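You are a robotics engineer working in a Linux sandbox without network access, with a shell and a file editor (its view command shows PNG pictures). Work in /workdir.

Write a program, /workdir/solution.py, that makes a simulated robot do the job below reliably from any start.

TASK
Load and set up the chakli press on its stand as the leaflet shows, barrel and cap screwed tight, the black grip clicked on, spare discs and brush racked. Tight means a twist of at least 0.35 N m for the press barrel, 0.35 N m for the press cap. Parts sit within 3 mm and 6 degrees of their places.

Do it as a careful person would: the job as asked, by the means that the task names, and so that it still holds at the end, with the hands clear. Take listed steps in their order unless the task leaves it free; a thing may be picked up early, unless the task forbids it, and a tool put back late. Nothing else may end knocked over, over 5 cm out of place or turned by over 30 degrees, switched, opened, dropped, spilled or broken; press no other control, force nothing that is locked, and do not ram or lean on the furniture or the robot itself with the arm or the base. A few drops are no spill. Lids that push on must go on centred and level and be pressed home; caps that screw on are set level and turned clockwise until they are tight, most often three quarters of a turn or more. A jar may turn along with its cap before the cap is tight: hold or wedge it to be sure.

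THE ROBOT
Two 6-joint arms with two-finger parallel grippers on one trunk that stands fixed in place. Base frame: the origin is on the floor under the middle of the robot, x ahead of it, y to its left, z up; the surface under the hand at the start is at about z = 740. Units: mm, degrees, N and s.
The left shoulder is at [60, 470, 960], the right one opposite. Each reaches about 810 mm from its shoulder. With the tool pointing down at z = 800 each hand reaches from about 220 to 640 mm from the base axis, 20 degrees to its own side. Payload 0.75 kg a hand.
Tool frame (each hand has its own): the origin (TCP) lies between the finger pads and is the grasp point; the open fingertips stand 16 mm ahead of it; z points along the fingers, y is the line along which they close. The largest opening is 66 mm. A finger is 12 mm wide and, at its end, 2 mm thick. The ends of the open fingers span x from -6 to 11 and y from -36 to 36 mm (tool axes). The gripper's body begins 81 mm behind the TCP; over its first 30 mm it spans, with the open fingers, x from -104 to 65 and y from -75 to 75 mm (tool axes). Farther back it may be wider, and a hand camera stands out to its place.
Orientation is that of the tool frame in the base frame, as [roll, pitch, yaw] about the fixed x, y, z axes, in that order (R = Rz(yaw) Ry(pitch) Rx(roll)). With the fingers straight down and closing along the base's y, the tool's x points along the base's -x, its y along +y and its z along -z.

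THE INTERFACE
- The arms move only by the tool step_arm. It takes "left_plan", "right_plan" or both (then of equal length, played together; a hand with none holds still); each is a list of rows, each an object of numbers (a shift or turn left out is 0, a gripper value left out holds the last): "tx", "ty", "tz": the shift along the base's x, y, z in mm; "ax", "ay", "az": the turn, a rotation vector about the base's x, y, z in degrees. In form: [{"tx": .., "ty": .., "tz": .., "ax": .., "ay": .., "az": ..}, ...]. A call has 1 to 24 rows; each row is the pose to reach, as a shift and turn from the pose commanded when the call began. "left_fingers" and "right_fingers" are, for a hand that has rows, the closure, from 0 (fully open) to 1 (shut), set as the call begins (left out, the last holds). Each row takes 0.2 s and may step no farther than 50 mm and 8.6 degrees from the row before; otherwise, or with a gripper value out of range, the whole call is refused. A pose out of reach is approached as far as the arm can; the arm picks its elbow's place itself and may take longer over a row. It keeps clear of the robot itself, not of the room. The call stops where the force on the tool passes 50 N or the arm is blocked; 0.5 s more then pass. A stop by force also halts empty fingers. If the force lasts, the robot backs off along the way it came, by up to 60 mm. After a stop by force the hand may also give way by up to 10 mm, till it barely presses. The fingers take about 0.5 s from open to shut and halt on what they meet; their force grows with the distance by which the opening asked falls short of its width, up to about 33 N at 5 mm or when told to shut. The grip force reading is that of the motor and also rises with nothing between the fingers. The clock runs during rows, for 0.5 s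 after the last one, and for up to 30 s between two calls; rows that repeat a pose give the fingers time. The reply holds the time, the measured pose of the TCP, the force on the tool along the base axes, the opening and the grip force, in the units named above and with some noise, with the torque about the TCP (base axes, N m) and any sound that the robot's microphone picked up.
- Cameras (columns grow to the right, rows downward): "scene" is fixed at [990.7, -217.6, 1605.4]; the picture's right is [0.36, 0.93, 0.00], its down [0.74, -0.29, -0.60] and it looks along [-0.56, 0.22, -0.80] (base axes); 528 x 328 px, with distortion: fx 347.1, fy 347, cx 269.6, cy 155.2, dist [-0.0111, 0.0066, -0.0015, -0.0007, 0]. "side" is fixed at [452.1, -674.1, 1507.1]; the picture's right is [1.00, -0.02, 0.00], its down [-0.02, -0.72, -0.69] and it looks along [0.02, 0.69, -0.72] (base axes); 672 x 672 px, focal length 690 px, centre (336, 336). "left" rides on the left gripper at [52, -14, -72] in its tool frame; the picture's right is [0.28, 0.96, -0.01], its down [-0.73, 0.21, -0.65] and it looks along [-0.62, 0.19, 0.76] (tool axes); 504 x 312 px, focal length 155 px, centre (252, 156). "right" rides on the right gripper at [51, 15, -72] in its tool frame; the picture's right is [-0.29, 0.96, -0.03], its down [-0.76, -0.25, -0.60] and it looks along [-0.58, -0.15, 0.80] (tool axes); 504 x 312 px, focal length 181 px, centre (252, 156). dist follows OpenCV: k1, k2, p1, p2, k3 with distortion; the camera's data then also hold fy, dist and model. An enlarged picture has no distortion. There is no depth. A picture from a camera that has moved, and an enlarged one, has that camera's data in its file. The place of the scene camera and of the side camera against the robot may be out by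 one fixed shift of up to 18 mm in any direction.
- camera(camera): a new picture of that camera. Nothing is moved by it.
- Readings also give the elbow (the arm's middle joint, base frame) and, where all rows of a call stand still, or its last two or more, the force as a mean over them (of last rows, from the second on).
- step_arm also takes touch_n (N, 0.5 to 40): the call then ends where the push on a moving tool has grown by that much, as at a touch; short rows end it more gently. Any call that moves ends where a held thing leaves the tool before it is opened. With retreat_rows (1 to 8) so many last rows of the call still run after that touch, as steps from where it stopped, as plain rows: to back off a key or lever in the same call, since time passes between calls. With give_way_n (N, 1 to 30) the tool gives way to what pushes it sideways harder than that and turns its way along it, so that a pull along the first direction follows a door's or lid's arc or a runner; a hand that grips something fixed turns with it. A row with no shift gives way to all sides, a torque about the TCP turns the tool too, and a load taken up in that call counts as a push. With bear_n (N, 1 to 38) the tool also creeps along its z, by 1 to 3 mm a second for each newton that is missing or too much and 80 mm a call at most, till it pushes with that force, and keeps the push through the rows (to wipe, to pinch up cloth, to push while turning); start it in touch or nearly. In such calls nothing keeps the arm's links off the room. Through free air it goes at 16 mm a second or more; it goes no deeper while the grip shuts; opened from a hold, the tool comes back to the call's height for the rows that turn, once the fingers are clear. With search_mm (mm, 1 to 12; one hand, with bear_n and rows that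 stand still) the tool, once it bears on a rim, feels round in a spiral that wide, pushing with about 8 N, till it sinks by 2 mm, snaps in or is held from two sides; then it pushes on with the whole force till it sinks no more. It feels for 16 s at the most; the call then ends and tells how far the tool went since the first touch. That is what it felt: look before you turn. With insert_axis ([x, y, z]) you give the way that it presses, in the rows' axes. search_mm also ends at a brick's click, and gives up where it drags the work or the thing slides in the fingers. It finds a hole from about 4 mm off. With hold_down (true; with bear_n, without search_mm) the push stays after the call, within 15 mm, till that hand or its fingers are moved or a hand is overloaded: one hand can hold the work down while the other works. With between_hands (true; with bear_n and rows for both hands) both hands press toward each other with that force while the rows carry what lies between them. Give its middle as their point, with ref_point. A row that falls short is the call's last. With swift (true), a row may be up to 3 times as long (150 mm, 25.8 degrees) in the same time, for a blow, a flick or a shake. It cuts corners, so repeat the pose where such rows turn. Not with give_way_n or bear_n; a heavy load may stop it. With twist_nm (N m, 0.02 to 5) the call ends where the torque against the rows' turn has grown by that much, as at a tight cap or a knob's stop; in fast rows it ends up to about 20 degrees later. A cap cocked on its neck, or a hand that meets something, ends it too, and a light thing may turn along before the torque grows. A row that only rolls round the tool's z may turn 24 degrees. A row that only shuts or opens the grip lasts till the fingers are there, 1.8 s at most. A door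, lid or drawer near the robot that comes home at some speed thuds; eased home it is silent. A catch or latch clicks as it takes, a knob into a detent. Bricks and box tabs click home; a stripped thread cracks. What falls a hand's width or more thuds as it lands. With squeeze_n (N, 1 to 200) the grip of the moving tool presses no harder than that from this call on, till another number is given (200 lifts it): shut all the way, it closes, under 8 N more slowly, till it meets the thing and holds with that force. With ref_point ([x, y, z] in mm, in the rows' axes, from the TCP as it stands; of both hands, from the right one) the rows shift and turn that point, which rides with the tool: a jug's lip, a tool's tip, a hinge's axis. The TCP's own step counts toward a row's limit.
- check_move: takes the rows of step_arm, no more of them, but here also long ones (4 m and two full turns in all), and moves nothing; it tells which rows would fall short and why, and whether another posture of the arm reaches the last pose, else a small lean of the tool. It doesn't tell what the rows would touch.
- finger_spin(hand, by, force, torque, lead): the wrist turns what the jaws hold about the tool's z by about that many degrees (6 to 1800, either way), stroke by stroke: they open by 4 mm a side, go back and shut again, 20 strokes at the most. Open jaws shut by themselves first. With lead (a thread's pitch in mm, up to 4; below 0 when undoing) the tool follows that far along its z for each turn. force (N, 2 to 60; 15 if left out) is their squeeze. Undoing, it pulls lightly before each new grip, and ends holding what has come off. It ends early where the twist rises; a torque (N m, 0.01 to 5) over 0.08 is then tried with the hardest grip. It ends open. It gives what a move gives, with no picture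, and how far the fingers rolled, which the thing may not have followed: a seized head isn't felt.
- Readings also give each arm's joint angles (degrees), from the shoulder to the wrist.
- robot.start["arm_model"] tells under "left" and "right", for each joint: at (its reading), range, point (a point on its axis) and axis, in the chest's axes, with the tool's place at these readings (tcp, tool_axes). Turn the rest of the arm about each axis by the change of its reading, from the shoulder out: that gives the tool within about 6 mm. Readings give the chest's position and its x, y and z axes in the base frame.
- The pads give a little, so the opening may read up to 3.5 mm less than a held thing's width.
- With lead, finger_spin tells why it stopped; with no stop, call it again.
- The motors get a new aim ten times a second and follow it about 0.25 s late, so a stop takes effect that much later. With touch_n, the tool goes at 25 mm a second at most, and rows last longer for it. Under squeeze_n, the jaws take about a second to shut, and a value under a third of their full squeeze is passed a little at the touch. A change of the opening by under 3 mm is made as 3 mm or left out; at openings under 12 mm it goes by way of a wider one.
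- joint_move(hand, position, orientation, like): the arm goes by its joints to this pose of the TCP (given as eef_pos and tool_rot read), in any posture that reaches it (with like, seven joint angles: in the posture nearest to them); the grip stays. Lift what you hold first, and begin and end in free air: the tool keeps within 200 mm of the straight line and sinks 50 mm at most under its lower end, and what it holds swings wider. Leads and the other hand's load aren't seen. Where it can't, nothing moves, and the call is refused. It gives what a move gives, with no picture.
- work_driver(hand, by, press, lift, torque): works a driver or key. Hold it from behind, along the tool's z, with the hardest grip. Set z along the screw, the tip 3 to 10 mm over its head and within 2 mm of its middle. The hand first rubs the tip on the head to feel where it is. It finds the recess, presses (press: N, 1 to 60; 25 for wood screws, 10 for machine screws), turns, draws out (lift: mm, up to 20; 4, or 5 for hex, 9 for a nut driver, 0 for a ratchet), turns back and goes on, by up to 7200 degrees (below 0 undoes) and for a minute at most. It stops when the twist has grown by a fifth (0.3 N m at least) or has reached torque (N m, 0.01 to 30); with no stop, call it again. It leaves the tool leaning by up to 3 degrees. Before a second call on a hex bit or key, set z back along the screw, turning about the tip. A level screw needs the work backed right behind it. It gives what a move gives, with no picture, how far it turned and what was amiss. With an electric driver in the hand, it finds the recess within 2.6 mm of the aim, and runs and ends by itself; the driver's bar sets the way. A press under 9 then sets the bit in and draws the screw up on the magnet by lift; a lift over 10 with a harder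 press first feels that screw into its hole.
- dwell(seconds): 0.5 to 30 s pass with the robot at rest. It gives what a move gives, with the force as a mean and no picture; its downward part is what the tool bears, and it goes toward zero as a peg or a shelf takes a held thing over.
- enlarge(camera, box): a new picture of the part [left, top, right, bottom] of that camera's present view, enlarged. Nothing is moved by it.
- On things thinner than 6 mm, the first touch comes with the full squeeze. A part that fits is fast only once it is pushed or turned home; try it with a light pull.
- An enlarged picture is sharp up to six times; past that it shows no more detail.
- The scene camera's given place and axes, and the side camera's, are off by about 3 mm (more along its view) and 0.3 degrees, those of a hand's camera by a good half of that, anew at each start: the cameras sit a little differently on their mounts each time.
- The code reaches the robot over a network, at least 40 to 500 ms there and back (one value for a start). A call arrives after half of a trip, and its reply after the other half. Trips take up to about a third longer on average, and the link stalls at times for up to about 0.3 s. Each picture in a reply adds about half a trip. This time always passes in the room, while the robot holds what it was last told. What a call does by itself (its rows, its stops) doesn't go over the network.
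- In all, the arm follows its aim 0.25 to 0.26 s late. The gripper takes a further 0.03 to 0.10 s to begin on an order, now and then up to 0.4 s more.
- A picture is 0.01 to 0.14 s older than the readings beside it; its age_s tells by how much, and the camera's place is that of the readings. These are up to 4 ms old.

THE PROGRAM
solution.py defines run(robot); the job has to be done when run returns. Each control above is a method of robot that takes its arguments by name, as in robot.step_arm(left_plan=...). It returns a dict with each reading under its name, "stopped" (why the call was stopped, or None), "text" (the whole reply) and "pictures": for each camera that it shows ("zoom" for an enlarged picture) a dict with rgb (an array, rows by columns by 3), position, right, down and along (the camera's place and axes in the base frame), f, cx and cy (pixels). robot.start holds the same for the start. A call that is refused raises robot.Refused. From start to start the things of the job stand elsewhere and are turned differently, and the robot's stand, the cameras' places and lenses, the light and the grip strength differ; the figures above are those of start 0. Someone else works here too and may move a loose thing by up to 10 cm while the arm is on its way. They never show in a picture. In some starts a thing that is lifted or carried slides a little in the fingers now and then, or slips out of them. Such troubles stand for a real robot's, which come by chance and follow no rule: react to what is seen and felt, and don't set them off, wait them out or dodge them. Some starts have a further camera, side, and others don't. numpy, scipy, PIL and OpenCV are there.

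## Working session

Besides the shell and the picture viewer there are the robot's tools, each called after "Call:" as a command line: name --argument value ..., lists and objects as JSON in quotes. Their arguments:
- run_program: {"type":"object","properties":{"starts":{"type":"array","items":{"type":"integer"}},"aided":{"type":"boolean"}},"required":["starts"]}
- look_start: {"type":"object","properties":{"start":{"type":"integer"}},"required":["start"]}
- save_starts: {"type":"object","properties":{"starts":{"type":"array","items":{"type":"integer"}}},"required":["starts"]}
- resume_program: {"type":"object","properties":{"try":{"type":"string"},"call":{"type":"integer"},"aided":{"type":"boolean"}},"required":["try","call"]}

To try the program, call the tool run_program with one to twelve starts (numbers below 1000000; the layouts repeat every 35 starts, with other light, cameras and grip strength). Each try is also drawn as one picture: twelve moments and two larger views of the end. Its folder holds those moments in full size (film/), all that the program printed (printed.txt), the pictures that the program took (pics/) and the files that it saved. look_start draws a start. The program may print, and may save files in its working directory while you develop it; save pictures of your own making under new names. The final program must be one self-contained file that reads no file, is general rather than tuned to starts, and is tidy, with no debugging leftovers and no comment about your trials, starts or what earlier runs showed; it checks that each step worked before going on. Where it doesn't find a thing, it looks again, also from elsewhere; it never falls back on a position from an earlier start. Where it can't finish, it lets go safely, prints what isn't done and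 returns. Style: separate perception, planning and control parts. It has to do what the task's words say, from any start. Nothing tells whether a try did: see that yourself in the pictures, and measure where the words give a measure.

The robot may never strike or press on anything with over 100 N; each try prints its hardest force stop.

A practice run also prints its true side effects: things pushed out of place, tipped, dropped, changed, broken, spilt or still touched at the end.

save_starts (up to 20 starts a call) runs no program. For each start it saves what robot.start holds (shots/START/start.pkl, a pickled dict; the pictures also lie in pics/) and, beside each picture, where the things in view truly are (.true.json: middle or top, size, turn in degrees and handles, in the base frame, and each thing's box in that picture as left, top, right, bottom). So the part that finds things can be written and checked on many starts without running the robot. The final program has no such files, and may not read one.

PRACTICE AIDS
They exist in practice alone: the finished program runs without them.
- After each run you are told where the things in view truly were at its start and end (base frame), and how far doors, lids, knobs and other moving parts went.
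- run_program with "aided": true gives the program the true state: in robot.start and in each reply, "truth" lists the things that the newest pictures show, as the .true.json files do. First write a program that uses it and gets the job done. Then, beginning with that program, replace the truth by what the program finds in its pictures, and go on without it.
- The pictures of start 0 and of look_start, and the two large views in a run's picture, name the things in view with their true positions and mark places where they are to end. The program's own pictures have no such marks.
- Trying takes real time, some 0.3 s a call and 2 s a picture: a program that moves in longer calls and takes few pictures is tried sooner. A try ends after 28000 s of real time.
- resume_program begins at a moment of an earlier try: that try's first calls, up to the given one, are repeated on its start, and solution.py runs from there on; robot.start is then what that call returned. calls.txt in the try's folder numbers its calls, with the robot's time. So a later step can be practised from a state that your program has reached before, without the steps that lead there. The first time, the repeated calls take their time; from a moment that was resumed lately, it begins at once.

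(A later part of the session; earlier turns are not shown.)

```bash
cd /workdir && wc -l src/*.py && ls exp runs | head -120
```

```text
   247 src/a_head.py
   180 src/b_models.py
   268 src/c_edges.py
   101 src/d_kinematics.py
   118 src/e_calibration.py
   267 src/f_scene.py
   294 src/g_planning.py
   201 src/h_control.py
   175 src/i_looking.py
   276 src/j_skills.py
   211 src/z_job.py
  2338 total
exp:
base.py
e1.py
e2.py
e3.py
e4.py
e5.py
e6.py
e7.py
e8.py
f1.py
f2.py
f3.py
f4.py
f5.py
f6.py
f7.py
g1.py
g2.py
g3.py
g4.py
geo.py
k1.py
k2.py
nd.py
p1.py
standfits.pkl
standfits2.pkl

runs:
003_start0
004_start17
005_start12
005_start29
005_start3
006_start20
006_start6
007_start4
007_start8
008_start4
008_start8
009_start1
009_start10
009_start13
009_start15
009_start17
009_start19
009_start2
009_start21
009_start22
009_start25
009_start32
009_start8
010_start13
010_start15
010_start33
010_start8
011_start33
012_start12
012_start33
013_start12
013_start33
014_start33
015_start33
016_start33
017_start33
018_start33
019_start33
020_start33
021_start33
022_start33
023_start33
024_start12
025_start33
```

```bash
cd /workdir && cat src/z_job.py src/j_skills.py
```

```text
# ============================================================================ the job

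@dataclass
class Step:
    """One picture of the leaflet. A place is given as a part that is already there and a point in its frame."""
    part: Part
    rims: list          # the places where the part meets a rim on its way down
    seat: tuple
    drop: float = 0.0   # how far above its seat it is let go, where the fingers cannot follow it down
    slack: float = 2.0  # how far short of its seat it may rest before it is screwed or pressed home
    attitude: np.ndarray = field(default_factory=lambda: np.eye(4))
    done: bool = False


def leaflet_steps(scene):
    stand, middle = scene.stand, POCKET * [1, 1, 0]
    ring, star, barrel, dough, plunger, wing, cap, grip, brush = scene.parts[len(SLOTS):]
    scene.parts[:len(SLOTS)] = sorted(scene.parts[:len(SLOTS)], key=lambda disc: disc.centre[0])
    on_edge = turn(Y * 90) @ shift(-scene.parts[0].middle)
    return [*(Step(disc, [(stand, slot + Z * 22.5)], (stand, slot + Z * 9), attitude=on_edge)
              for disc, slot in zip(scene.parts, SLOTS)),
            Step(ring, [(stand, middle)], (stand, POCKET)),
            Step(star, [], (ring, Z * 5.6), drop=14.5),
            Step(barrel, [(ring, Z * 17.8)], (ring, Z * 8), slack=6.5),
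            Step(dough, [(barrel, Z * 85)], (barrel, Z * 0), drop=47, slack=5),
            Step(plunger, [(barrel, Z * 88)], (barrel, Z * 58.2), slack=3),
            Step(wing, [(barrel, Z * 87.3)], (barrel, Z * 70.2), attitude=turn(Z * 1.5)),
            Step(cap, [(plunger, Z * 71), (barrel, Z * 88)], (barrel, Z * 76.5), slack=7),
            Step(grip, [(plunger, Z * 88)], (plunger, Z * 74), slack=3.5),
            Step(brush, [(stand, SOCKET + Z * 18)], (stand, SOCKET), slack=4)]


class Job(Hands):
    """Works through the leaflet, checks each step and tries it again after a mishap."""

    steps = ()

    def work(self):
        self.get_bearings()
        self.steps = leaflet_steps(self.scene)
        self.persist(self.arrange_stand)
        fastenings = {BARREL: self.screw_barrel, DOUGH: self.retighten_barrel, CAP: self.screw_cap, GRIP: self.click_grip}
        for step in self.steps:
            if step.part.kind is DISC and SKIP_DISCS:  # DEV
                continue  # DEV
            self.persist(self.mount, step)
            if step.part.kind in fastenings:
                self.persist(fastenings[step.part.kind], step)
            step.done = True

    def persist(self, action, *arguments):
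        for _ in range(6):
            try:
                self.recover()
                return action(*arguments)
            except Mishap as mishap:
                say("MISHAP", mishap)  # DEV
                reason = str(mishap)
        raise Stuck(reason)

    def step_of(self, kind):
        return next(step for step in self.steps if step.part.kind is kind)

    def recover(self):
        """If a hand had a part when something went wrong: put it down, or find out where it fell."""
        arm = self.active
        if arm is None or arm.load is None:
            return
        part = arm.load
        if holding(arm) or part.mounted or part is self.scene.stand:
            self.lay_down(arm)
            return
        self.let_go(arm)
        last_seen = part.centre
        step = next(step for step in self.steps if step.part is part)
        seat = self.place_of(step, step.seat)
        if length((carry(seat, part.middle) - last_seen)[:2]) < 15:
            part.pose = seat
            if self.inspect(part):
                part.mounted = self.sits(step, step.slack)
                return
        self.refind(part, last_seen)

    def place_of(self, step, place, above=0.0):
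        base, point = place
        scene = self.scene
        spot = carry(base.pose, point * scene.scale) + Z * above * scene.scale
        return shift(spot) @ turn(Z * heading(scene.stand.pose[:, 0])) @ step.attitude

    def sits(self, step, slack=0.0):
        """Whether a part was last seen at its place, or no more than `slack` above it."""
        part, seat = step.part, self.place_of(step, step.seat)
        off = carry(part.pose - seat, part.middle)
        say("SITS", part.name, carry(inverse(self.scene.stand.pose), part.pose[:3, 3]) / part.scale, off, part.offset(part.pose, seat)[1])  # DEV
        return (length(off[:2]) < (5 if part.kind.soft else 3) and -3 < off[2] < max(2.5, slack + 1)
                and part.offset(part.pose, seat)[1] < 6)

    def arrange_stand(self):
        """Slide the stand to where both hands reach it well, after clearing its way."""
        for _ in range(6):
            move, blockers = self.planner.stand_shift()
            say("stand shift", move, [b.name for b in blockers], self.planner.stand_cost(self.scene.stand.pose), self.planner.stand_cost(shift(move) @ self.scene.stand.pose))  # DEV
            if not move.any():
                return
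            if not blockers:
                self.drag_stand(move)
                continue
            clearing = self.planner.clearing(blockers[0], move)
            if not np.isfinite(clearing.cost):
                return
            if self.take(blockers[0], clearing):
                self.put_aside(clearing.arm, clearing.stopover)

    def fetch(self, step):
        part = step.part
        for _ in range(6):
            move = self.planner.move(part, self.place_of(step, step.seat, step.drop))
            say("STEP", part.name, move.cost, move.arm.name, move.hold.spot, move.hold.toward, move.stopover is not None and move.stopover[:3, 3], move.arm.chain.solve(part.pose @ move.grasp).round())  # DEV
            if not np.isfinite(move.cost):
                raise Stuck(f"the {part.name} cannot be reached")
            if self.take(part, move):
                if move.stopover is None:
                    return move.arm
                self.put_aside(move.arm, move.stopover)
        raise Mishap(f"the {part.name} could not be taken")

    def see_base(self, arm, step):
        """From above its place, with the part in hand: see exactly where that is."""
        scene = self.scene
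        self.see_stand(arm.look(np.vstack(scene.stand.solids())), 0, [step.part])
        for base in dict([*step.rims, step.seat]):
            if base.kind in (RING, BARREL):
                found = scene.refine(base, [arm.look(np.vstack(base.solids()), 6)], sigmas=(1, 1, 0, 0, 0, 2))
                if found.good and found.shown > 100:
                    base.pose = found.pose

    def put_in(self, arm, step):
        seat = self.place_of(step, step.seat, step.drop)
        top = self.place_of(step, step.rims[0]) if step.rims else seat
        alike = self.bring(arm, seat, (top - seat)[2, 3])
        self.see_base(arm, step)
        in_hand = alike @ arm.grasp
        if not all(self.pass_rim(arm, self.place_of(step, rim) @ in_hand) for rim in step.rims):
            return False
        tool = self.place_of(step, step.seat, step.drop) @ in_hand
        if not step.drop:
            return self.set_down(arm, tool, step.slack)
        self.settle(arm, tool, 9 if step.rims else 1.0, 8)
        return (arm.pose - tool)[2, 3] < step.slack

    def mount(self, step):
        part = step.part
        if not part.mounted:
            arm = self.fetch(step)
            if not any(self.put_in(arm, step) for _ in range(3)):
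                raise Mishap(f"the {part.name} did not go in")
            self.let_go(arm)
            part.pose, part.mounted = shift(-Z * step.drop * part.scale) @ part.pose, True
        if not self.inspect(part):
            self.refind(part)
        if not self.sits(step, step.slack):
            part.mounted = False
            raise Mishap(f"the {part.name} does not sit in its place")
        if part.kind in (RING, BARREL):
            part.pose = part.settled(part.pose)
        if part.kind is WING:
            self.inspect(self.scene.part(PLUNGER))

    def screw_barrel(self, step):
        self.screw(step.part, BARREL_HOME)
        if not (self.inspect(step.part) and self.sits(step)):
            raise Stuck("the barrel is tight short of its seat")
        step.part.pose = step.part.settled(step.part.pose)

    def retighten_barrel(self, _):
        """The dough's weight settles the star disc, which eases the barrel on it."""
        self.screw(self.scene.part(BARREL), BARREL_AGAIN)

    def screw_cap(self, step):
        wing = self.step_of(WING)
        self.screw(step.part, CAP_HOME)
        if not (self.inspect(step.part, wing.part) and self.sits(step) and self.sits(wing)):
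            raise Stuck("the cap or the wing grip is out of place")
        self.inspect(self.scene.part(PLUNGER))

    def click_grip(self, step):
        grip, cap = step.part, self.scene.part(CAP)
        if not self.click_on(grip, carry(cap.pose, Z * CAP_HEIGHT * cap.scale) + Z * 3):
            self.inspect(grip)
            raise Mishap("the black grip did not click")
        self.inspect(grip)
        self.sits(step)

    def finish(self):
        """Leave nothing in the fingers, and the hands clear of the work."""
        if self.active and self.active.load:
            self.lay_down(self.active) if holding(self.active) else self.let_go(self.active)
        self.park()


def run(robot):
    job = Job(robot)
    try:
        job.work()
    except (Stuck, Mishap, robot.Refused) as trouble:
        undone = [step.part.name for step in job.steps if not step.done] or ["the whole job"]
        print(f"Stopped, because {trouble}. Not done: {', '.join(undone)}.")
    finally:
        job.finish()


# ============================================================================ control: handling

HOVER = 16.0    # how high over its first rim a part is held to be looked at
PECKS = np.r_[np.zeros((2, 3)), polygon(0.8, 0, 4)[[0, 2, 1, 3]]]
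STROKE = (155, -132)    # the wrist's roll as a stroke of screwing begins and ends


def holding(arm):
    """Whether the fingers stand as far apart as the part that they took is wide."""
    width = arm.hold.width * arm.load.scale
    return max(0.55, width - (12 if arm.load.kind.soft else 4.5)) < arm.gap < width + 3


class Hands(Scout):
    """The skills: take, carry, put in, let go, screw, click on."""

    def take(self, part, move):
        """Close the fingers on a part. Tells whether it did, or found the part elsewhere and needs a new plan."""
        arm, scene = move.arm, self.scene
        gap = opening(move.hold, part.scale)
        planned = part.pose
        if abs(arm.gap - gap) > 3:
            arm.set_gap(gap, squeeze_n=200)
        self.travel(arm, backed_off(arm, part.pose @ move.grasp, 80))
        views = []
        for distance in (35, None):
            views.append(arm.look(np.vstack(part.solids()), 12))
            if not self.see(part, views):
                self.refind_stand() if part is scene.stand else self.refind(part)
                return False
            if (np.array(part.offset(part.pose, planned)) > 8).any():
                return False
            if distance:
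                arm.line_to(backed_off(arm, part.pose @ move.grasp, distance), 80)
        tool = part.pose @ move.grasp
        self.close_in(arm, tool, move.hold.depth + 9, abs(gap - move.hold.width * part.scale) / 2)
        slide = inverse(tool) @ arm.pose
        arm.set_gap(move.hold.inside * (move.hold.width * part.scale + 3), rows=4, squeeze_n=4 if part.kind.soft else 200)
        say("  closed", part.name, "gap", arm.gap, "of", move.hold.width * part.scale, difference(slide, np.eye(4)))  # DEV
        arm.load, arm.hold = part, move.hold
        arm.grasp = move.grasp @ motion(difference(slide, np.eye(4)) * [1, 0, 1, 0, 1, 0])
        if not holding(arm):
            raise Mishap(f"the fingers did not close on the {part.name}")
        return True

    def see(self, part, views):
        if part is self.scene.stand:
            return self.see_stand(views[-1], 8)
        found = self.scene.refine(part, views[-1:], 8)
        if found.good and len(views) > 1 and part.offset(found.pose, part.pose)[0] < 3:
            found = self.scene.refine(part, views)
        if found.good:
            part.pose = part.settled(found.pose)
        return found.good

    def close_in(self, arm, tool, above, play):
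        """Bring the open fingers down round a part."""
        for _ in range(3):
            self.settle(arm, shift(Z * above) @ tool, min(2.5, 0.5 * play))
            arm.line_to(tool, 20)
            if length((arm.pose - tool)[:3, 3]) > 1.5:
                arm.line_to(tool, 10)
            if length((arm.pose - tool)[:3, 3]) < 3:
                return
        raise Mishap("the fingers did not get round the part")

    @staticmethod
    def settle(arm, tool, tolerance, tries=4):
        """Come down to a pose in free air, again if the joints stick too far beside it."""
        for attempt in range(tries):
            if attempt:
                arm.line_to(shift(Z * 5) @ tool, 30, rest=0)
            arm.line_to(tool, 15 if attempt else 40)
            say("   settle", difference(arm.pose, tool))  # DEV
            if length((arm.pose - tool)[:2, 3]) < tolerance:
                break

    def check_load(self, arm):
        """See how the part sits in the fingers. Returns by how many mm it has slid."""
        part, tool = arm.load, arm.pose
        if not holding(arm):
            raise Mishap(f"the {part.name} has slipped out")
        before = part.pose = tool @ inverse(arm.grasp)
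        squash = min(1, (arm.gap + 1) / (arm.hold.width * part.scale)) if part.kind.soft else 1
        found = match_held(part, arm.look(np.vstack(part.solids()), 10), tool, squash)
        say("  held", part.name, found.score, int(found.shown), arm.gap, carry(found.pose - part.pose, part.middle) @ arm.pose[:3, :3], difference(found.pose, part.pose)[3:] @ arm.pose[:3, :3])  # DEV
        if not found.good:
            raise Mishap(f"the {part.name} is not in the fingers as it was taken")
        part.pose, arm.grasp = found.pose, inverse(found.pose) @ tool
        return np.linalg.norm(carry(part.pose - before, part.shape.corners), axis=1).max()

    def bring(self, arm, goal, height):
        """Carry the held part over a pose. Returns the turn, of those that leave it the same, that it has there."""
        for _ in range(3):
            alike = self.planner.best_alike(arm, goal)
            if alike is None:
                raise Mishap(f"the {arm.load.name} cannot be set down as it is held")
            self.travel(arm, arm.chain.within_reach(shift(Z * (height + HOVER)) @ goal @ alike @ arm.grasp, 20), 120)
            if self.check_load(arm) < 5:
                break
        return alike

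    def pass_rim(self, arm, tool, depth=6):
        """Lower the held part past a rim that it meets with the tool at this pose. Tells whether it went in."""
        for attempt, aside in enumerate(PECKS):
            aim = shift(aside) @ tool
            self.settle(arm, shift(Z * 4) @ aim, 1.2, 2)
            for deep in (depth / 2, depth):
                arm.line_to(shift(-Z * deep) @ aim, 12, learn=False)
                say("   rim", attempt, difference(arm.pose, tool)[:3] @ self.scene.stand.pose[:3, :3], difference(arm.pose, tool)[3:])  # DEV
                if (arm.pose - tool)[2, 3] < -depth / 2:
                    return True
        return False

    def set_down(self, arm, tool, slack):
        """Lower the held part till it rests. Tells whether that is within `slack` mm of this pose of the tool."""
        arm.line_to(shift(-Z * 1.5) @ tool, 30, push=2)
        say("   down", difference(arm.pose, tool)[:3] @ self.scene.stand.pose[:3, :3], difference(arm.pose, tool)[3:])  # DEV
        return (arm.pose - tool)[2, 3] < slack

    def let_go(self, arm):
        """Open the fingers and draw the hand back to where it sees the part."""
        part, tool = arm.load, arm.pose
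        part.pose = tool @ inverse(arm.grasp)
        arm.exert(tool)
        arm.set_gap(opening(arm.hold, part.scale), rows=3)
        arm.load = None
        arm.line_to(arm.chain.within_reach(shift(Z * 25) @ tool, 20), 40)
        self.travel(arm, backed_off(arm, tool, 85), 100)

    def put_aside(self, arm, place):
        alike = self.bring(arm, place, 14 * (arm.load.kind is DISC))
        self.set_down(arm, place @ alike @ arm.grasp, 4)
        self.let_go(arm)

    def lay_down(self, arm):
        """Put what a hand holds on a free place, going by feel."""
        arm.load.pose = arm.pose @ inverse(arm.grasp)
        place = None if arm.load.mounted or arm.load is self.scene.stand else self.planner.resting_place(arm)
        if place is not None:
            tool = place @ self.planner.best_alike(arm, place) @ arm.grasp
            self.travel(arm, arm.chain.within_reach(shift(Z * 25) @ tool, 20), 120)
            self.set_down(arm, tool, 4)
        self.let_go(arm)

    def screw(self, part, tightening):
        """Turn a part that sits on its thread, stroke by stroke, until it holds the twist. Returns the whole turn."""
        turned = 0.0
        for _ in range(8):
            arm = self.handier(part.centre)
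            grasps = part.symmetries @ tightening.hold.tool(part.scale) @ shift(X * 2)
            part.pose = part.settled(part.pose)
            grasp = grasps[np.abs(arm.chain.solve(part.pose @ grasps)[:, 5] - STROKE[0]).argmin()]
            if not self.take(part, Move(0, arm, tightening.hold, grasp)):
                raise Mishap(f"the {part.name} is not where it was")
            begun = arm.q[5]
            tight = self.spin(arm, begun - STROKE[1]) and self.tighten(arm, tightening)
            turned += begun - arm.q[5]
            say("  stroke", part.name, turned, tight)  # DEV
            seated = part.pose
            self.let_go(arm)
            part.pose = seated
            if not self.see_stand(arm.look(np.vstack(self.scene.stand.solids())), 8):
                self.refind_stand()
            if tight:
                return turned
        raise Mishap(f"the {part.name} does not get tight")

    @staticmethod
    def spin(arm, angle):
        """Turn the held part clockwise down its thread. Tells whether the twist has risen."""
        start = arm.pose
        axis = (start @ inverse(arm.grasp))[:3, 3]
        arm.exert(start, 3)
        path = [shift(-Z * LEAD * a / 360) @ turn(-Z * a, axis) @ start for a in np.linspace(0, angle, 60)[1:]]
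        reply = arm.follow(arm.chain.solve(np.array(path)), 34, push=3, twist_nm=0.2)
        return bool(reply["stopped"]) or arm.torque[2] > 0.2

    @staticmethod
    def tighten(arm, tightening):
        """Keep up the twist on the held part. Tells whether it bore it without turning on or slipping far."""
        start, begun = arm.pose, arm.q[5]
        axis = (start @ inverse(arm.grasp))[:3, 3]
        asked, borne = tightening.twist, 0
        while borne < tightening.beats and begun - arm.q[5] < 32 and asked < 4 * tightening.twist:
            arm.exert(shift(Z * (arm.pose - start)[2, 3]) @ turn(Z * (arm.q[5] - begun), axis) @ start,
                      tightening.push, min(asked, 1.35 * tightening.twist))
            borne += arm.torque[2] > 0.82 * tightening.twist
            asked = min(asked, 1.3 * tightening.twist) if borne else asked
            asked += np.clip(0.5 * (tightening.twist - arm.torque[2]), -0.3, 0.07)
            say("   twist", begun - arm.q[5], arm.torque[2], arm.force[2], (arm.pose - start)[2, 3])  # DEV
        return borne >= 0.6 * tightening.beats

    def click_on(self, grip, rod):
        """Press the grip home while the other hand pinches the rod, which spares the dough. Tells if it clicked."""
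        cost, holder, pinch, presser, press = self.planner.brace(rod, carry(grip.pose, Z * GRIP_HEIGHT * grip.scale))
        say("brace", cost, holder.name, holder.chain.solve(pinch).round(), pinch[:3, 2], presser.chain.solve(press).round())  # DEV
        if not np.isfinite(cost):
            raise Stuck("the press cannot be reached with both hands")
        holder.set_gap(WIDEST, squeeze_n=200)
        presser.set_gap(0, squeeze_n=200)
        self.travel(holder, pinch @ shift(-Z * 60))
        try:
            self.pinch(holder, pinch, ROD_WIDTH * grip.scale)
            pinched, self.active = holder.pose, None
            self.travel(presser, presser.chain.within_reach(shift(Z * 25) @ press, 20), 120)
            clicked = self.press(presser, press)
            holder.line_to(shift(Z) @ pinched, 15, push=-2)
            say("  lifted", difference(holder.pose, pinched))  # DEV
        finally:
            if self.active is presser:
                self.park()
            self.active = holder
            holder.set_gap(WIDEST, rows=3)
            holder.line_to(pinch @ shift(-Z * 60), 60)
        return clicked

    @staticmethod
    def pinch(arm, tool, width):
        """Reach level for an upright rod and close on it, a little higher or lower if the fingers meet something."""
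        for higher in (0, 2, -2, 4):
            for _ in range(4):
                arm.line_to(shift(Z * (higher + 4)) @ tool @ shift(-Z * 6), 50, rest=0)
                arm.line_to(shift(Z * higher) @ tool, 15)
                say("   pinch", difference(arm.pose, tool)[:3] @ tool[:3, :3])  # DEV
                if length((arm.pose - tool)[:3, 3] - Z * higher) < 1.5:
                    break
            arm.set_gap(0, rows=4)
            say("   pinched", arm.gap, difference(arm.pose, tool)[:3] @ tool[:3, :3])  # DEV
            if abs(arm.gap + 1 - width) < 3:
                return
            arm.set_gap(WIDEST, rows=3)
        raise Mishap("the fingers did not close on the plunger's rod")

    def press(self, arm, tool):
        """Push down with the shut fingers, harder and harder until there is a click. Tells whether there was."""
        self.settle(arm, shift(Z * 5) @ tool, 1.5)
        arm.line_to(tool, 15, push=2)
        for push in range(4, 50, 3):
            clicked = "click" in arm.exert(shift(Z * (arm.pose - tool)[2, 3]) @ tool, push)["text"]
            say("   press", push, arm.force[2], difference(arm.pose, tool)[:3])  # DEV
            if clicked or arm.force[2] > 37 or (tool - arm.pose)[2, 3] > 11:
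                break
        arm.exert(arm.pose)
        arm.line_to(arm.chain.within_reach(shift(Z * 25) @ tool, 20), 40)
        return clicked

    def drag_stand(self, move):
        stand = self.scene.stand
        goal = shift(move) @ stand.pose
        for _ in range(3):
            relief = Relief(self.scene, stand)
            plan = self.planner.best_move(stand, *(self.planner.hold_costs(stand, pose, relief)
                                                   for pose in (stand.pose, goal)))
            say("drag", move, plan.cost)  # DEV
            if np.isfinite(plan.cost) and self.take(stand, plan):
                break
        else:
            raise Mishap("the stand could not be taken")
        arm = plan.arm
        tool = aim = shift((goal - stand.pose)[:3, 3]) @ arm.pose
        for _ in range(5):
            arm.line_to(aim, 50, learn=False)
            say("  dragged", difference(arm.pose, tool), arm.gap)  # DEV
            short = (tool - arm.pose)[:3, 3] * [1, 1, 0]
            if length(short) < 5:
                break
            aim = shift(short * min(0.8, 20 / length(short))) @ aim
        before = stand.pose
        self.let_go(arm)
        after, stand.pose = stand.pose, before
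        self.scene.move_stand(shift([*after[:2, 3], before[2, 3]]) @ turn(Z * heading(after[:, 0])))
        self.refind_stand()
        say("  stand now", difference(stand.pose, goal))  # DEV
```

```bash
cd /workdir && cat src/a_head.py src/b_models.py
```

```text
"""Load and set up a chakli press on its stand with a two-armed robot.

Parts of this file: geometry, part models, perception, planning, control, and the job itself.
Units are mm, degrees, N and s. A pose is a 4 x 4 matrix.
"""
import copy
import functools
import itertools
from dataclasses import dataclass, field

import cv2
import numpy as np
from scipy.optimize import least_squares
from scipy.spatial import ConvexHull


# ============================================================================ geometry

X, Y, Z = np.eye(3)


def unit(v):
    v = np.asarray(v, float)
    return v / (np.linalg.norm(v, axis=-1, keepdims=True) + 1e-12)


def length(v):
    return float(np.linalg.norm(v))


def wrap(angle, period=360.0):
    return (angle + period / 2) % period - period / 2


def heading(v):
    return float(np.degrees(np.arctan2(v[1], v[0])))


def angle_between(a, b):
    return float(np.degrees(np.arccos(np.clip(unit(a) @ unit(b), -1, 1))))


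def shift(v):
    pose = np.eye(4)
    pose[:3, 3] = v
    return pose


def turn(rotvec, about=None):
    """The pose that turns by a rotation vector, about the origin or a given point."""
    pose = np.eye(4)
    pose[:3, :3] = cv2.Rodrigues(np.radians(np.asarray(rotvec, float)))[0]
    if about is not None:
        pose[:3, 3] = about - pose[:3, :3] @ about
    return pose


def rotvec_of(pose):
    m = pose[:3, :3]
    sine = np.array([m[2, 1] - m[1, 2], m[0, 2] - m[2, 0], m[1, 0] - m[0, 1]]) / 2
    cosine = (np.trace(m) - 1) / 2
    if cosine < -0.99:
        return np.degrees(cv2.Rodrigues(np.ascontiguousarray(m))[0].ravel())
    return unit(sine) * np.degrees(np.arctan2(length(sine), cosine))


def swing(a, b):
    """The rotation vector of the shortest turn from direction a to direction b."""
    return unit(np.cross(a, b)) * angle_between(a, b)


def motion(six):
    """The pose for three shifts and a rotation vector."""
    pose = turn(six[3:6])
    pose[:3, 3] = six[:3]
    return pose


def nudged(pose, six):
    """A pose shifted, and turned about its own origin, along the outer axes."""
    return shift(six[:3]) @ turn(six[3:6], pose[:3, 3]) @ pose


def difference(to, start):
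    """The six numbers by which `nudged` takes one pose to another."""
    return np.r_[to[:3, 3] - start[:3, 3], rotvec_of(to[:3, :3] @ start[:3, :3].T)]


def inverse(pose):
    return np.linalg.inv(pose)


def carry(pose, points):
    return np.asarray(points, float) @ pose[:3, :3].T + pose[:3, 3]


def carry_all(poses, points):
    """The points under each of many poses."""
    return points @ poses[..., :3, :3].swapaxes(-1, -2) + poses[..., None, :3, 3]


def frame(origin, y_axis, z_axis):
    """The pose with the given z axis, and its y axis as near as can be to the given one."""
    z = unit(z_axis)
    x = unit(np.cross(y_axis, z))
    pose = shift(origin)
    pose[:3, :3] = np.c_[x, np.cross(z, x), z]
    return pose


def polygon(radius, z, corners=24, phase=0.0, centre=(0, 0)):
    a = np.radians(phase) + np.arange(corners) * 2 * np.pi / corners
    return np.c_[centre[0] + radius * np.cos(a), centre[1] + radius * np.sin(a), np.full(corners, float(z))]


def rectangle(x0, x1, y0, y1, z):
    return np.array([[x0, y0, z], [x1, y0, z], [x1, y1, z], [x0, y1, z]], float)


class Hull:
    """A convex solid, as the planes that bound it."""

    def __init__(self, *points):
        self.corners = np.vstack(points)
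        planes = ConvexHull(self.corners).equations
        planes = planes[np.unique(planes.round(3) + 0.0, axis=0, return_index=True)[1]].astype(np.float32)
        self.normals, self.offsets = planes[:, :3], planes[:, 3:]

    def scaled(self, scale):
        return Hull(self.corners * scale)

    def distance(self, points):
        """How far points are outside, at the least; below zero inside."""
        return (self.normals @ points.T.astype(np.float32) + self.offsets).max(axis=0)

    def crossing(self, points, rays, grow):
        """How far along each ray it enters and leaves the solid."""
        height = self.normals @ points.T + (self.offsets - np.float32(grow))
        slope = self.normals @ rays.T + np.float32(1e-9)
        at = -height / slope
        return np.where(slope < 0, at, 0).max(axis=0), np.where(slope > 0, at, 1e9).min(axis=0)


class Shape:
    """A part's model: its sharp edges, its round walls and the solids that hide what is behind them."""

    def __init__(self, spacing=2.5):
        self.spacing = spacing
        self.creases = np.zeros((0, 9))     # point, tangent, direction of the darker side (or zero)
        self.walls = np.zeros((0, 6))       # axis x, axis y, z, radius, slope, 1 if dark
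        self.solids = []                    # (hull, hole or None)

    def line(self, a, b, dark=(0, 0, 0)):
        a, b = np.asarray(a, float), np.asarray(b, float)
        n = max(1, round(length(b - a) / self.spacing))
        points = a + (np.arange(n)[:, None] + 0.5) / n * (b - a)
        self.creases = np.r_[self.creases, np.c_[points, np.tile(np.r_[unit(b - a), dark], (n, 1))]]
        return self

    def loop(self, corners, dark=False):
        for a, b in zip(corners, np.roll(corners, -1, axis=0)):
            self.line(a, b, np.cross(Z, unit(b - a)) * dark)
        return self

    def circle(self, radius, z, centre=(0, 0), dark=False):
        out = polygon(1, 0, max(14, round(2 * np.pi * radius / self.spacing)))
        self.creases = np.r_[self.creases, np.c_[out * radius + [*centre, z], np.cross(Z, out), -out * dark]]
        return self

    def prism(self, base, height, hole=None):
        top = base + Z * height
        self.loop(base).loop(top)
        for a, b in zip(base, top):
            self.line(a, b)
        self.solids.append((Hull(base, top), hole))
        return self

    def lathe(self, profile, bore=0.0, centre=(0, 0), dark=False):
        """A convex turned piece from (radius, z) pairs, with a bore right through it."""
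        for radius, z in profile:
            self.circle(radius, z, centre)
        for (r0, z0), (r1, z1) in zip(profile, profile[1:]):
            n = round((z1 - z0) / self.spacing * 1.3)
            for t in (np.arange(n) + 0.5) / max(n, 1):
                wall = [*centre, z0 + t * (z1 - z0), r0 + t * (r1 - r0), (r1 - r0) / (z1 - z0), dark]
                self.walls = np.r_[self.walls, [wall]]
        hole = drilling(bore, profile[0][1] - 1, profile[-1][1] + 1, centre) if bore else None
        self.solids.append((Hull(*[polygon(r, z, centre=centre) for r, z in profile]), hole))
        return self

    def scaled(self, scale):
        shape = Shape(self.spacing)
        shape.creases = self.creases * np.repeat([scale, 1], [3, 6])
        shape.walls = self.walls * np.repeat([scale, 1], [4, 2])
        shape.solids = [(hull.scaled(scale), hole and hole.scaled(scale)) for hull, hole in self.solids]
        return shape

    def thinned(self, count):
        """The same shape with about this many edge samples."""
        shape = copy.copy(self)
        stride = max(1.0, (len(self.creases) + 2 * len(self.walls)) / count)
        shape.creases, shape.walls = (rows[np.arange(0, len(rows) - 0.01, stride).astype(int)]
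                                      for rows in (self.creases, self.walls))
        return shape

    @property
    def corners(self):
        return np.vstack([hull.corners for hull, _ in self.solids])

    def hides(self, points, eye, grow=-0.12):
        """Which points lie behind this shape, seen from the eye."""
        rays = unit(eye - points).astype(np.float32)
        far = np.linalg.norm(eye - points, axis=1)
        points = points.astype(np.float32)
        hidden = np.zeros(len(points), bool)
        for hull, hole in self.solids:
            enter, leave = hull.crossing(points, rays, grow)
            hit = np.flatnonzero((leave > enter) & (enter < far))
            if hole is not None and len(hit):
                hole_enter, hole_leave = hole.crossing(points[hit], rays[hit], -grow)
                hit = hit[(hole_enter > enter[hit] + 1e-3) | (hole_leave < leave[hit] - 1e-3)]
            hidden[hit] = True
        return hidden

    def outline(self, eye):
        """The edges that show from the eye: rows of point, tangent and darker side."""
        rows = [self.creases]
        if len(self.walls):
            x, y, z, radius, slope, dark = self.walls.T
            away = np.hypot(eye[0] - x, eye[1] - y) + 1e-9
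            cosine = (radius + slope * (eye[2] - z)) / away
            for side in (1, -1):
                a = np.arctan2(eye[1] - y, eye[0] - x) + side * np.arccos(np.clip(cosine, -1, 1))
                c, s = np.cos(a), np.sin(a)
                wall = np.stack([x + radius * c, y + radius * s, z, slope * c, slope * s, 1 + 0 * a,
                                 -c * dark, -s * dark, 0 * a], axis=1)
                rows.append(wall[np.abs(cosine) < 0.98])
        rows = np.vstack(rows)
        return rows[~self.hides(rows[:, :3], eye)]

    def distance(self, points):
        """How far points are from the shape, its holes filled."""
        return np.min([hull.distance(points) for hull, _ in self.solids], axis=0)


def drilling(radius, z0, z1, centre=(0, 0)):
    return Hull(polygon(radius * 1.009, z0, centre=centre), polygon(radius * 1.009, z1 + 4, centre=centre))


# ============================================================================ models of the things

# Sizes are those of a press of scale 1; the scale of the press at hand is measured.
STAND_HALF = np.array([100.0, 75.0])
STAND_HEIGHT = 26.0                     # the stand's own frame has its origin in the middle of its top
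POCKET = np.array([0.0, -30.0, -7.0])   # middle of the six-sided pocket's floor
POCKET_APOTHEM = 29.6
SOCKET = np.array([80.0, -52.0, 0.0])
SOCKET_HEIGHT = 19.7
SLOTS = [np.array([28.0 * (i - 2.5), 46.0, 0.0]) for i in range(6)]
BOARD_HEIGHT = 12.0
ROD_WIDTH, CAP_HEIGHT, GRIP_HEIGHT = 9.6, 28.0, 27.0
TIP = 16.0                              # how far the fingertips stand ahead of the TCP
WIDEST = 66.0


def hexagon(apothem, z, centre=(0, 0)):
    return polygon(apothem / np.cos(np.pi / 6), z, 6, 30, centre)


def stand_shape():
    (x, y), middle = STAND_HALF, POCKET[:2]
    floor, rim, above = (hexagon(POCKET_APOTHEM, z, middle) for z in (POCKET[2], 0, 5))
    shape = Shape(4).prism(rectangle(-x, x, -y, y, -23.3), 23.3, Hull(floor, above)).loop(rim, dark=True).loop(floor)
    for x, y, _ in SLOTS:
        shape.loop(rectangle(x - 1.75, x + 1.75, y - 22, y + 22, 0), dark=True)
    return shape.lathe([(9.5, 0), (9.5, SOCKET_HEIGHT)], 5.5, SOCKET[:2]).circle(6.8, SOCKET_HEIGHT, SOCKET[:2])


def disc_shape():
    return Shape(2).lathe([(22.5, 0), (22.5, 2.4)])


def star_shape():
    return disc_shape().loop(np.stack([polygon(7.9, 2.4, 6), polygon(3.3, 2.4, 6, 30)], axis=1).reshape(-1, 3))


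def ring_shape():
    shape = Shape().prism(hexagon(29, 0), 17.8, drilling(24.1, -1, 18))
    shape.solids.append((Hull(polygon(28, 0), polygon(28, 5.6)), drilling(18.8, -1, 18)))
    return shape.circle(24.1, 17.8).circle(24.1, 5.6).circle(18.8, 5.6).circle(18.8, 0)


def barrel_shape():
    shape = Shape().circle(21.8, 0).circle(21.8, 88)
    for radius, z0, z1 in ((23.75, 0, 66), (28, 66, 70), (23.75, 70, 88)):
        shape.lathe([(radius, z0), (radius, z1)], 21.8)
    return shape


def dough_shape():
    return Shape().lathe([(15, 0), (18, 3), (18, 55.2), (15, 58.2)])


def plunger_shape():
    shape = Shape().lathe([(19.5, 0), (19.5, 9.3)]).lathe([(4.8, 9.3), (4.8, 74)])
    return shape.lathe([(3.3, 74), (3.3, 84.4), (2, 88)])


def wing_shape():
    shape = Shape().lathe([(30, 0.7), (30, 5.3)], 24.8).circle(24.8, 0.7).circle(24.8, 5.3)
    for side in (1, -1):
        low, high = (rectangle(side * 28.8, side * 61.3, -8.3, 8.3, z) for z in (0.7, 5.3))
        for corners in (low, high):
            for a, b in zip(corners, corners[1:]):
                shape.line(a, b)
        shape.solids.append((Hull(low, high), None))
    return shape


def cap_shape():
    shape = Shape().lathe([(28, 0), (28, 15.5), (27, 19.8), (9.95, 20.8)], 6.2)
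    return shape.lathe([(9.95, 20.8), (9.95, 28)], 6.2).circle(6.2, 28).circle(5.6, 16.7)


def grip_shape():
    return Shape().lathe([(12, 0), (18.2, 4.9), (21, 16.8), (19.15, 24.1)])


def brush_shape():
    return Shape().lathe([(4.9, 0), (4.9, 60.3)]).lathe([(5.7, 60.3), (7, 62.7), (7, 80), (4.8, 85)])


@functools.lru_cache(maxsize=32)
def fingers_shape(gap):
    """Both fingers in the tool's frame: the edges that stand out against the room, and what they hide."""
    shape = Shape(1.5)
    for side in (1, -1):
        def at(*points):
            return (np.array(points, float) + [0, gap / 2, 0]) * [1, side, 1]
        front, outer, back, heel, knee, inside = at((9.05, -0.27, TIP), (9.05, 0.95, TIP), (-0.55, -0.27, TIP),
                                                    (-23.7, 5.9, -50), (19.4, 23, -35), (2, 10, -30))
        for a, b in ((outer, (outer + 2 * knee) / 3), (front, back), (back, heel)):
            shape.line(a, b, unit(inside - a))
        bulge = [(17.4 + 11.3 * c, y, -49.3 + 11.3 * s) for c, s, _ in polygon(1, 0, 12) for y in (5, 25)]
        carriage = [(x, y, z) for x in (-24, 23) for y in (5, 28) for z in (-53, -95)]
        wedge = [front, outer, back, heel, knee, *at((19.4, 4, -35), (-23.7, 24, -50))]
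        shape.solids += [(Hull(wedge), None), (Hull(at(*bulge, (-10, 5, -58))), None), (Hull(at(*carriage)), None)]
    return shape


@dataclass
class Hold:
    """A way to take a part: a spot between the pads, the line along which they close, and the way that they point."""
    spot: np.ndarray
    across: np.ndarray
    toward: np.ndarray
    width: float
    depth: float    # how far the fingertips reach past the spot
    cost: float
    inside: bool    # whether the fingers spread inside a hollow

    def tool(self, scale):
        """The tool's pose in the part's frame."""
        return frame(self.spot * scale, self.across, self.toward) @ shift([-4, 0, self.depth - TIP])


def holds(spot, width, depth, leans, acrosses=(Y,), toward=-Z, cost=0.0, inside=False):
    """Holds at one spot, leaning either way about the line along which the fingers close."""
    return [Hold(np.array(spot, float), across, carry(turn(across * lean), toward), width, depth,
                 cost + (lean / 50) ** 2, inside)
            for across in acrosses for lean in sorted({*leans, *(-a for a in leans)})]


def level(*headings):
    return [turn(Z * a)[:3, 0] for a in headings]


@dataclass(eq=False)
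class Kind:
    name: str
    shape: Shape
    period: float       # the least turn about its axis that leaves it the same; 0 if it is round
    reversible: bool
    rests: list         # how it may lie: (tilt of its axis, height of what it lies on)
    holds: list
    soft: bool = False
    holder: tuple = (0, 0)      # radius and height of the room taken by what it is first found on


SLIGHT, WIDE, STEEP = (0, 8, 16, 24, 32, 40), range(0, 91, 10), range(50, 91, 10)
BY_FACES = [hold for cant in (0, 5, -5) for hold in
            holds((13, 0, 1.2), 2.4, 8, [0], [Z], carry(turn(Y * cant), -X), cost=abs(cant) / 2)]
BY_RIM = holds((0, 0, 1.2), 45, 2.5, SLIGHT) + holds((0, 0, 1.2), 45, 0.5, WIDE, cost=2)
BY_WALL = [hold for out in level(45, 90, 135) for hold in holds(out * 27.4 + Z * 3, 5.2, 5, SLIGHT, [out, -out], cost=2)]

STAND = Kind("stand", stand_shape(), 360, False, [],
             holds([*POCKET[:2], 0], 56, 4.5, SLIGHT, level(*range(30, 360, 60)), inside=True))
DISC = Kind("spare disc", disc_shape(), 0, True, [(90, 0), (0, 0)],
            BY_FACES + holds((0, 0, 1.2), 45, 0.5, WIDE, cost=8), holder=(36, 9))
RING = Kind("ring", ring_shape(), 60, False, [(0, 0)], holds((0, 0, 14), 58, 4, SLIGHT, [X]))
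STAR = Kind("star disc", star_shape(), 0, True, [(0, 9), (0, 0)], BY_RIM, holder=(14, 6))
BARREL = Kind("barrel", barrel_shape(), 0, False, [(86, 0), (0, 0)],
              holds((0, 0, 81), 47.5, 7, SLIGHT[:4]) + holds((0, 0, 34), 47.5, 10, STEEP))
DOUGH = Kind("dough", dough_shape(), 0, True, [(0, 0), (90, 0)], holds((0, 0, 48), 36, 6, WIDE), soft=True)
PLUNGER = Kind("plunger", plunger_shape(), 0, False, [(0, 0), (102, 0)],
               holds((0, 0, 62), 9.6, 9, SLIGHT) + holds((0, 0, 42), 9.6, 5, STEEP))
WING = Kind("wing grip", wing_shape(), 180, True, [(0, 8), (0, 0)],
            holds((38, 0, 3), 16.6, 3, SLIGHT, [Y, -Y]) + BY_WALL, holder=(62, 3))
CAP = Kind("cap", cap_shape(), 0, False, [(0, 0)], holds((0, 0, 10), 56, 6, SLIGHT))
GRIP = Kind("black grip", grip_shape(), 0, False, [(0, 0)], holds((0, 0, 16), 42, 8, SLIGHT))
BRUSH = Kind("brush", brush_shape(), 0, False, [(0, 0), (88, 0)],
             holds((0, 0, 72), 14, 8, SLIGHT) + holds((0, 0, 42), 9.8, 3, STEEP), holder=(32, 21))


@dataclass
class Tightening:
    """How a thread is done up: the hold, the twist (N m), the push (N) that keeps the stand from turning along."""
    hold: Hold
    twist: float
    push: float
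    beats: int      # how long the twist is kept up, since a thread that meets its seat goes on yielding


BY_NECK, BY_SKIRT = holds((0, 0, 71), 47.5, 0, [0])[0], holds((0, 0, 4.5), 56, 0, [0])[0]
BARREL_HOME, BARREL_AGAIN = Tightening(BY_NECK, 0.9, 14, 24), Tightening(BY_NECK, 0.85, 14, 5)
CAP_HOME = Tightening(BY_SKIRT, 0.58, 7, 3)     # less than the barrel's twist, which would turn with the wing grip
LEAD = 2.0
```

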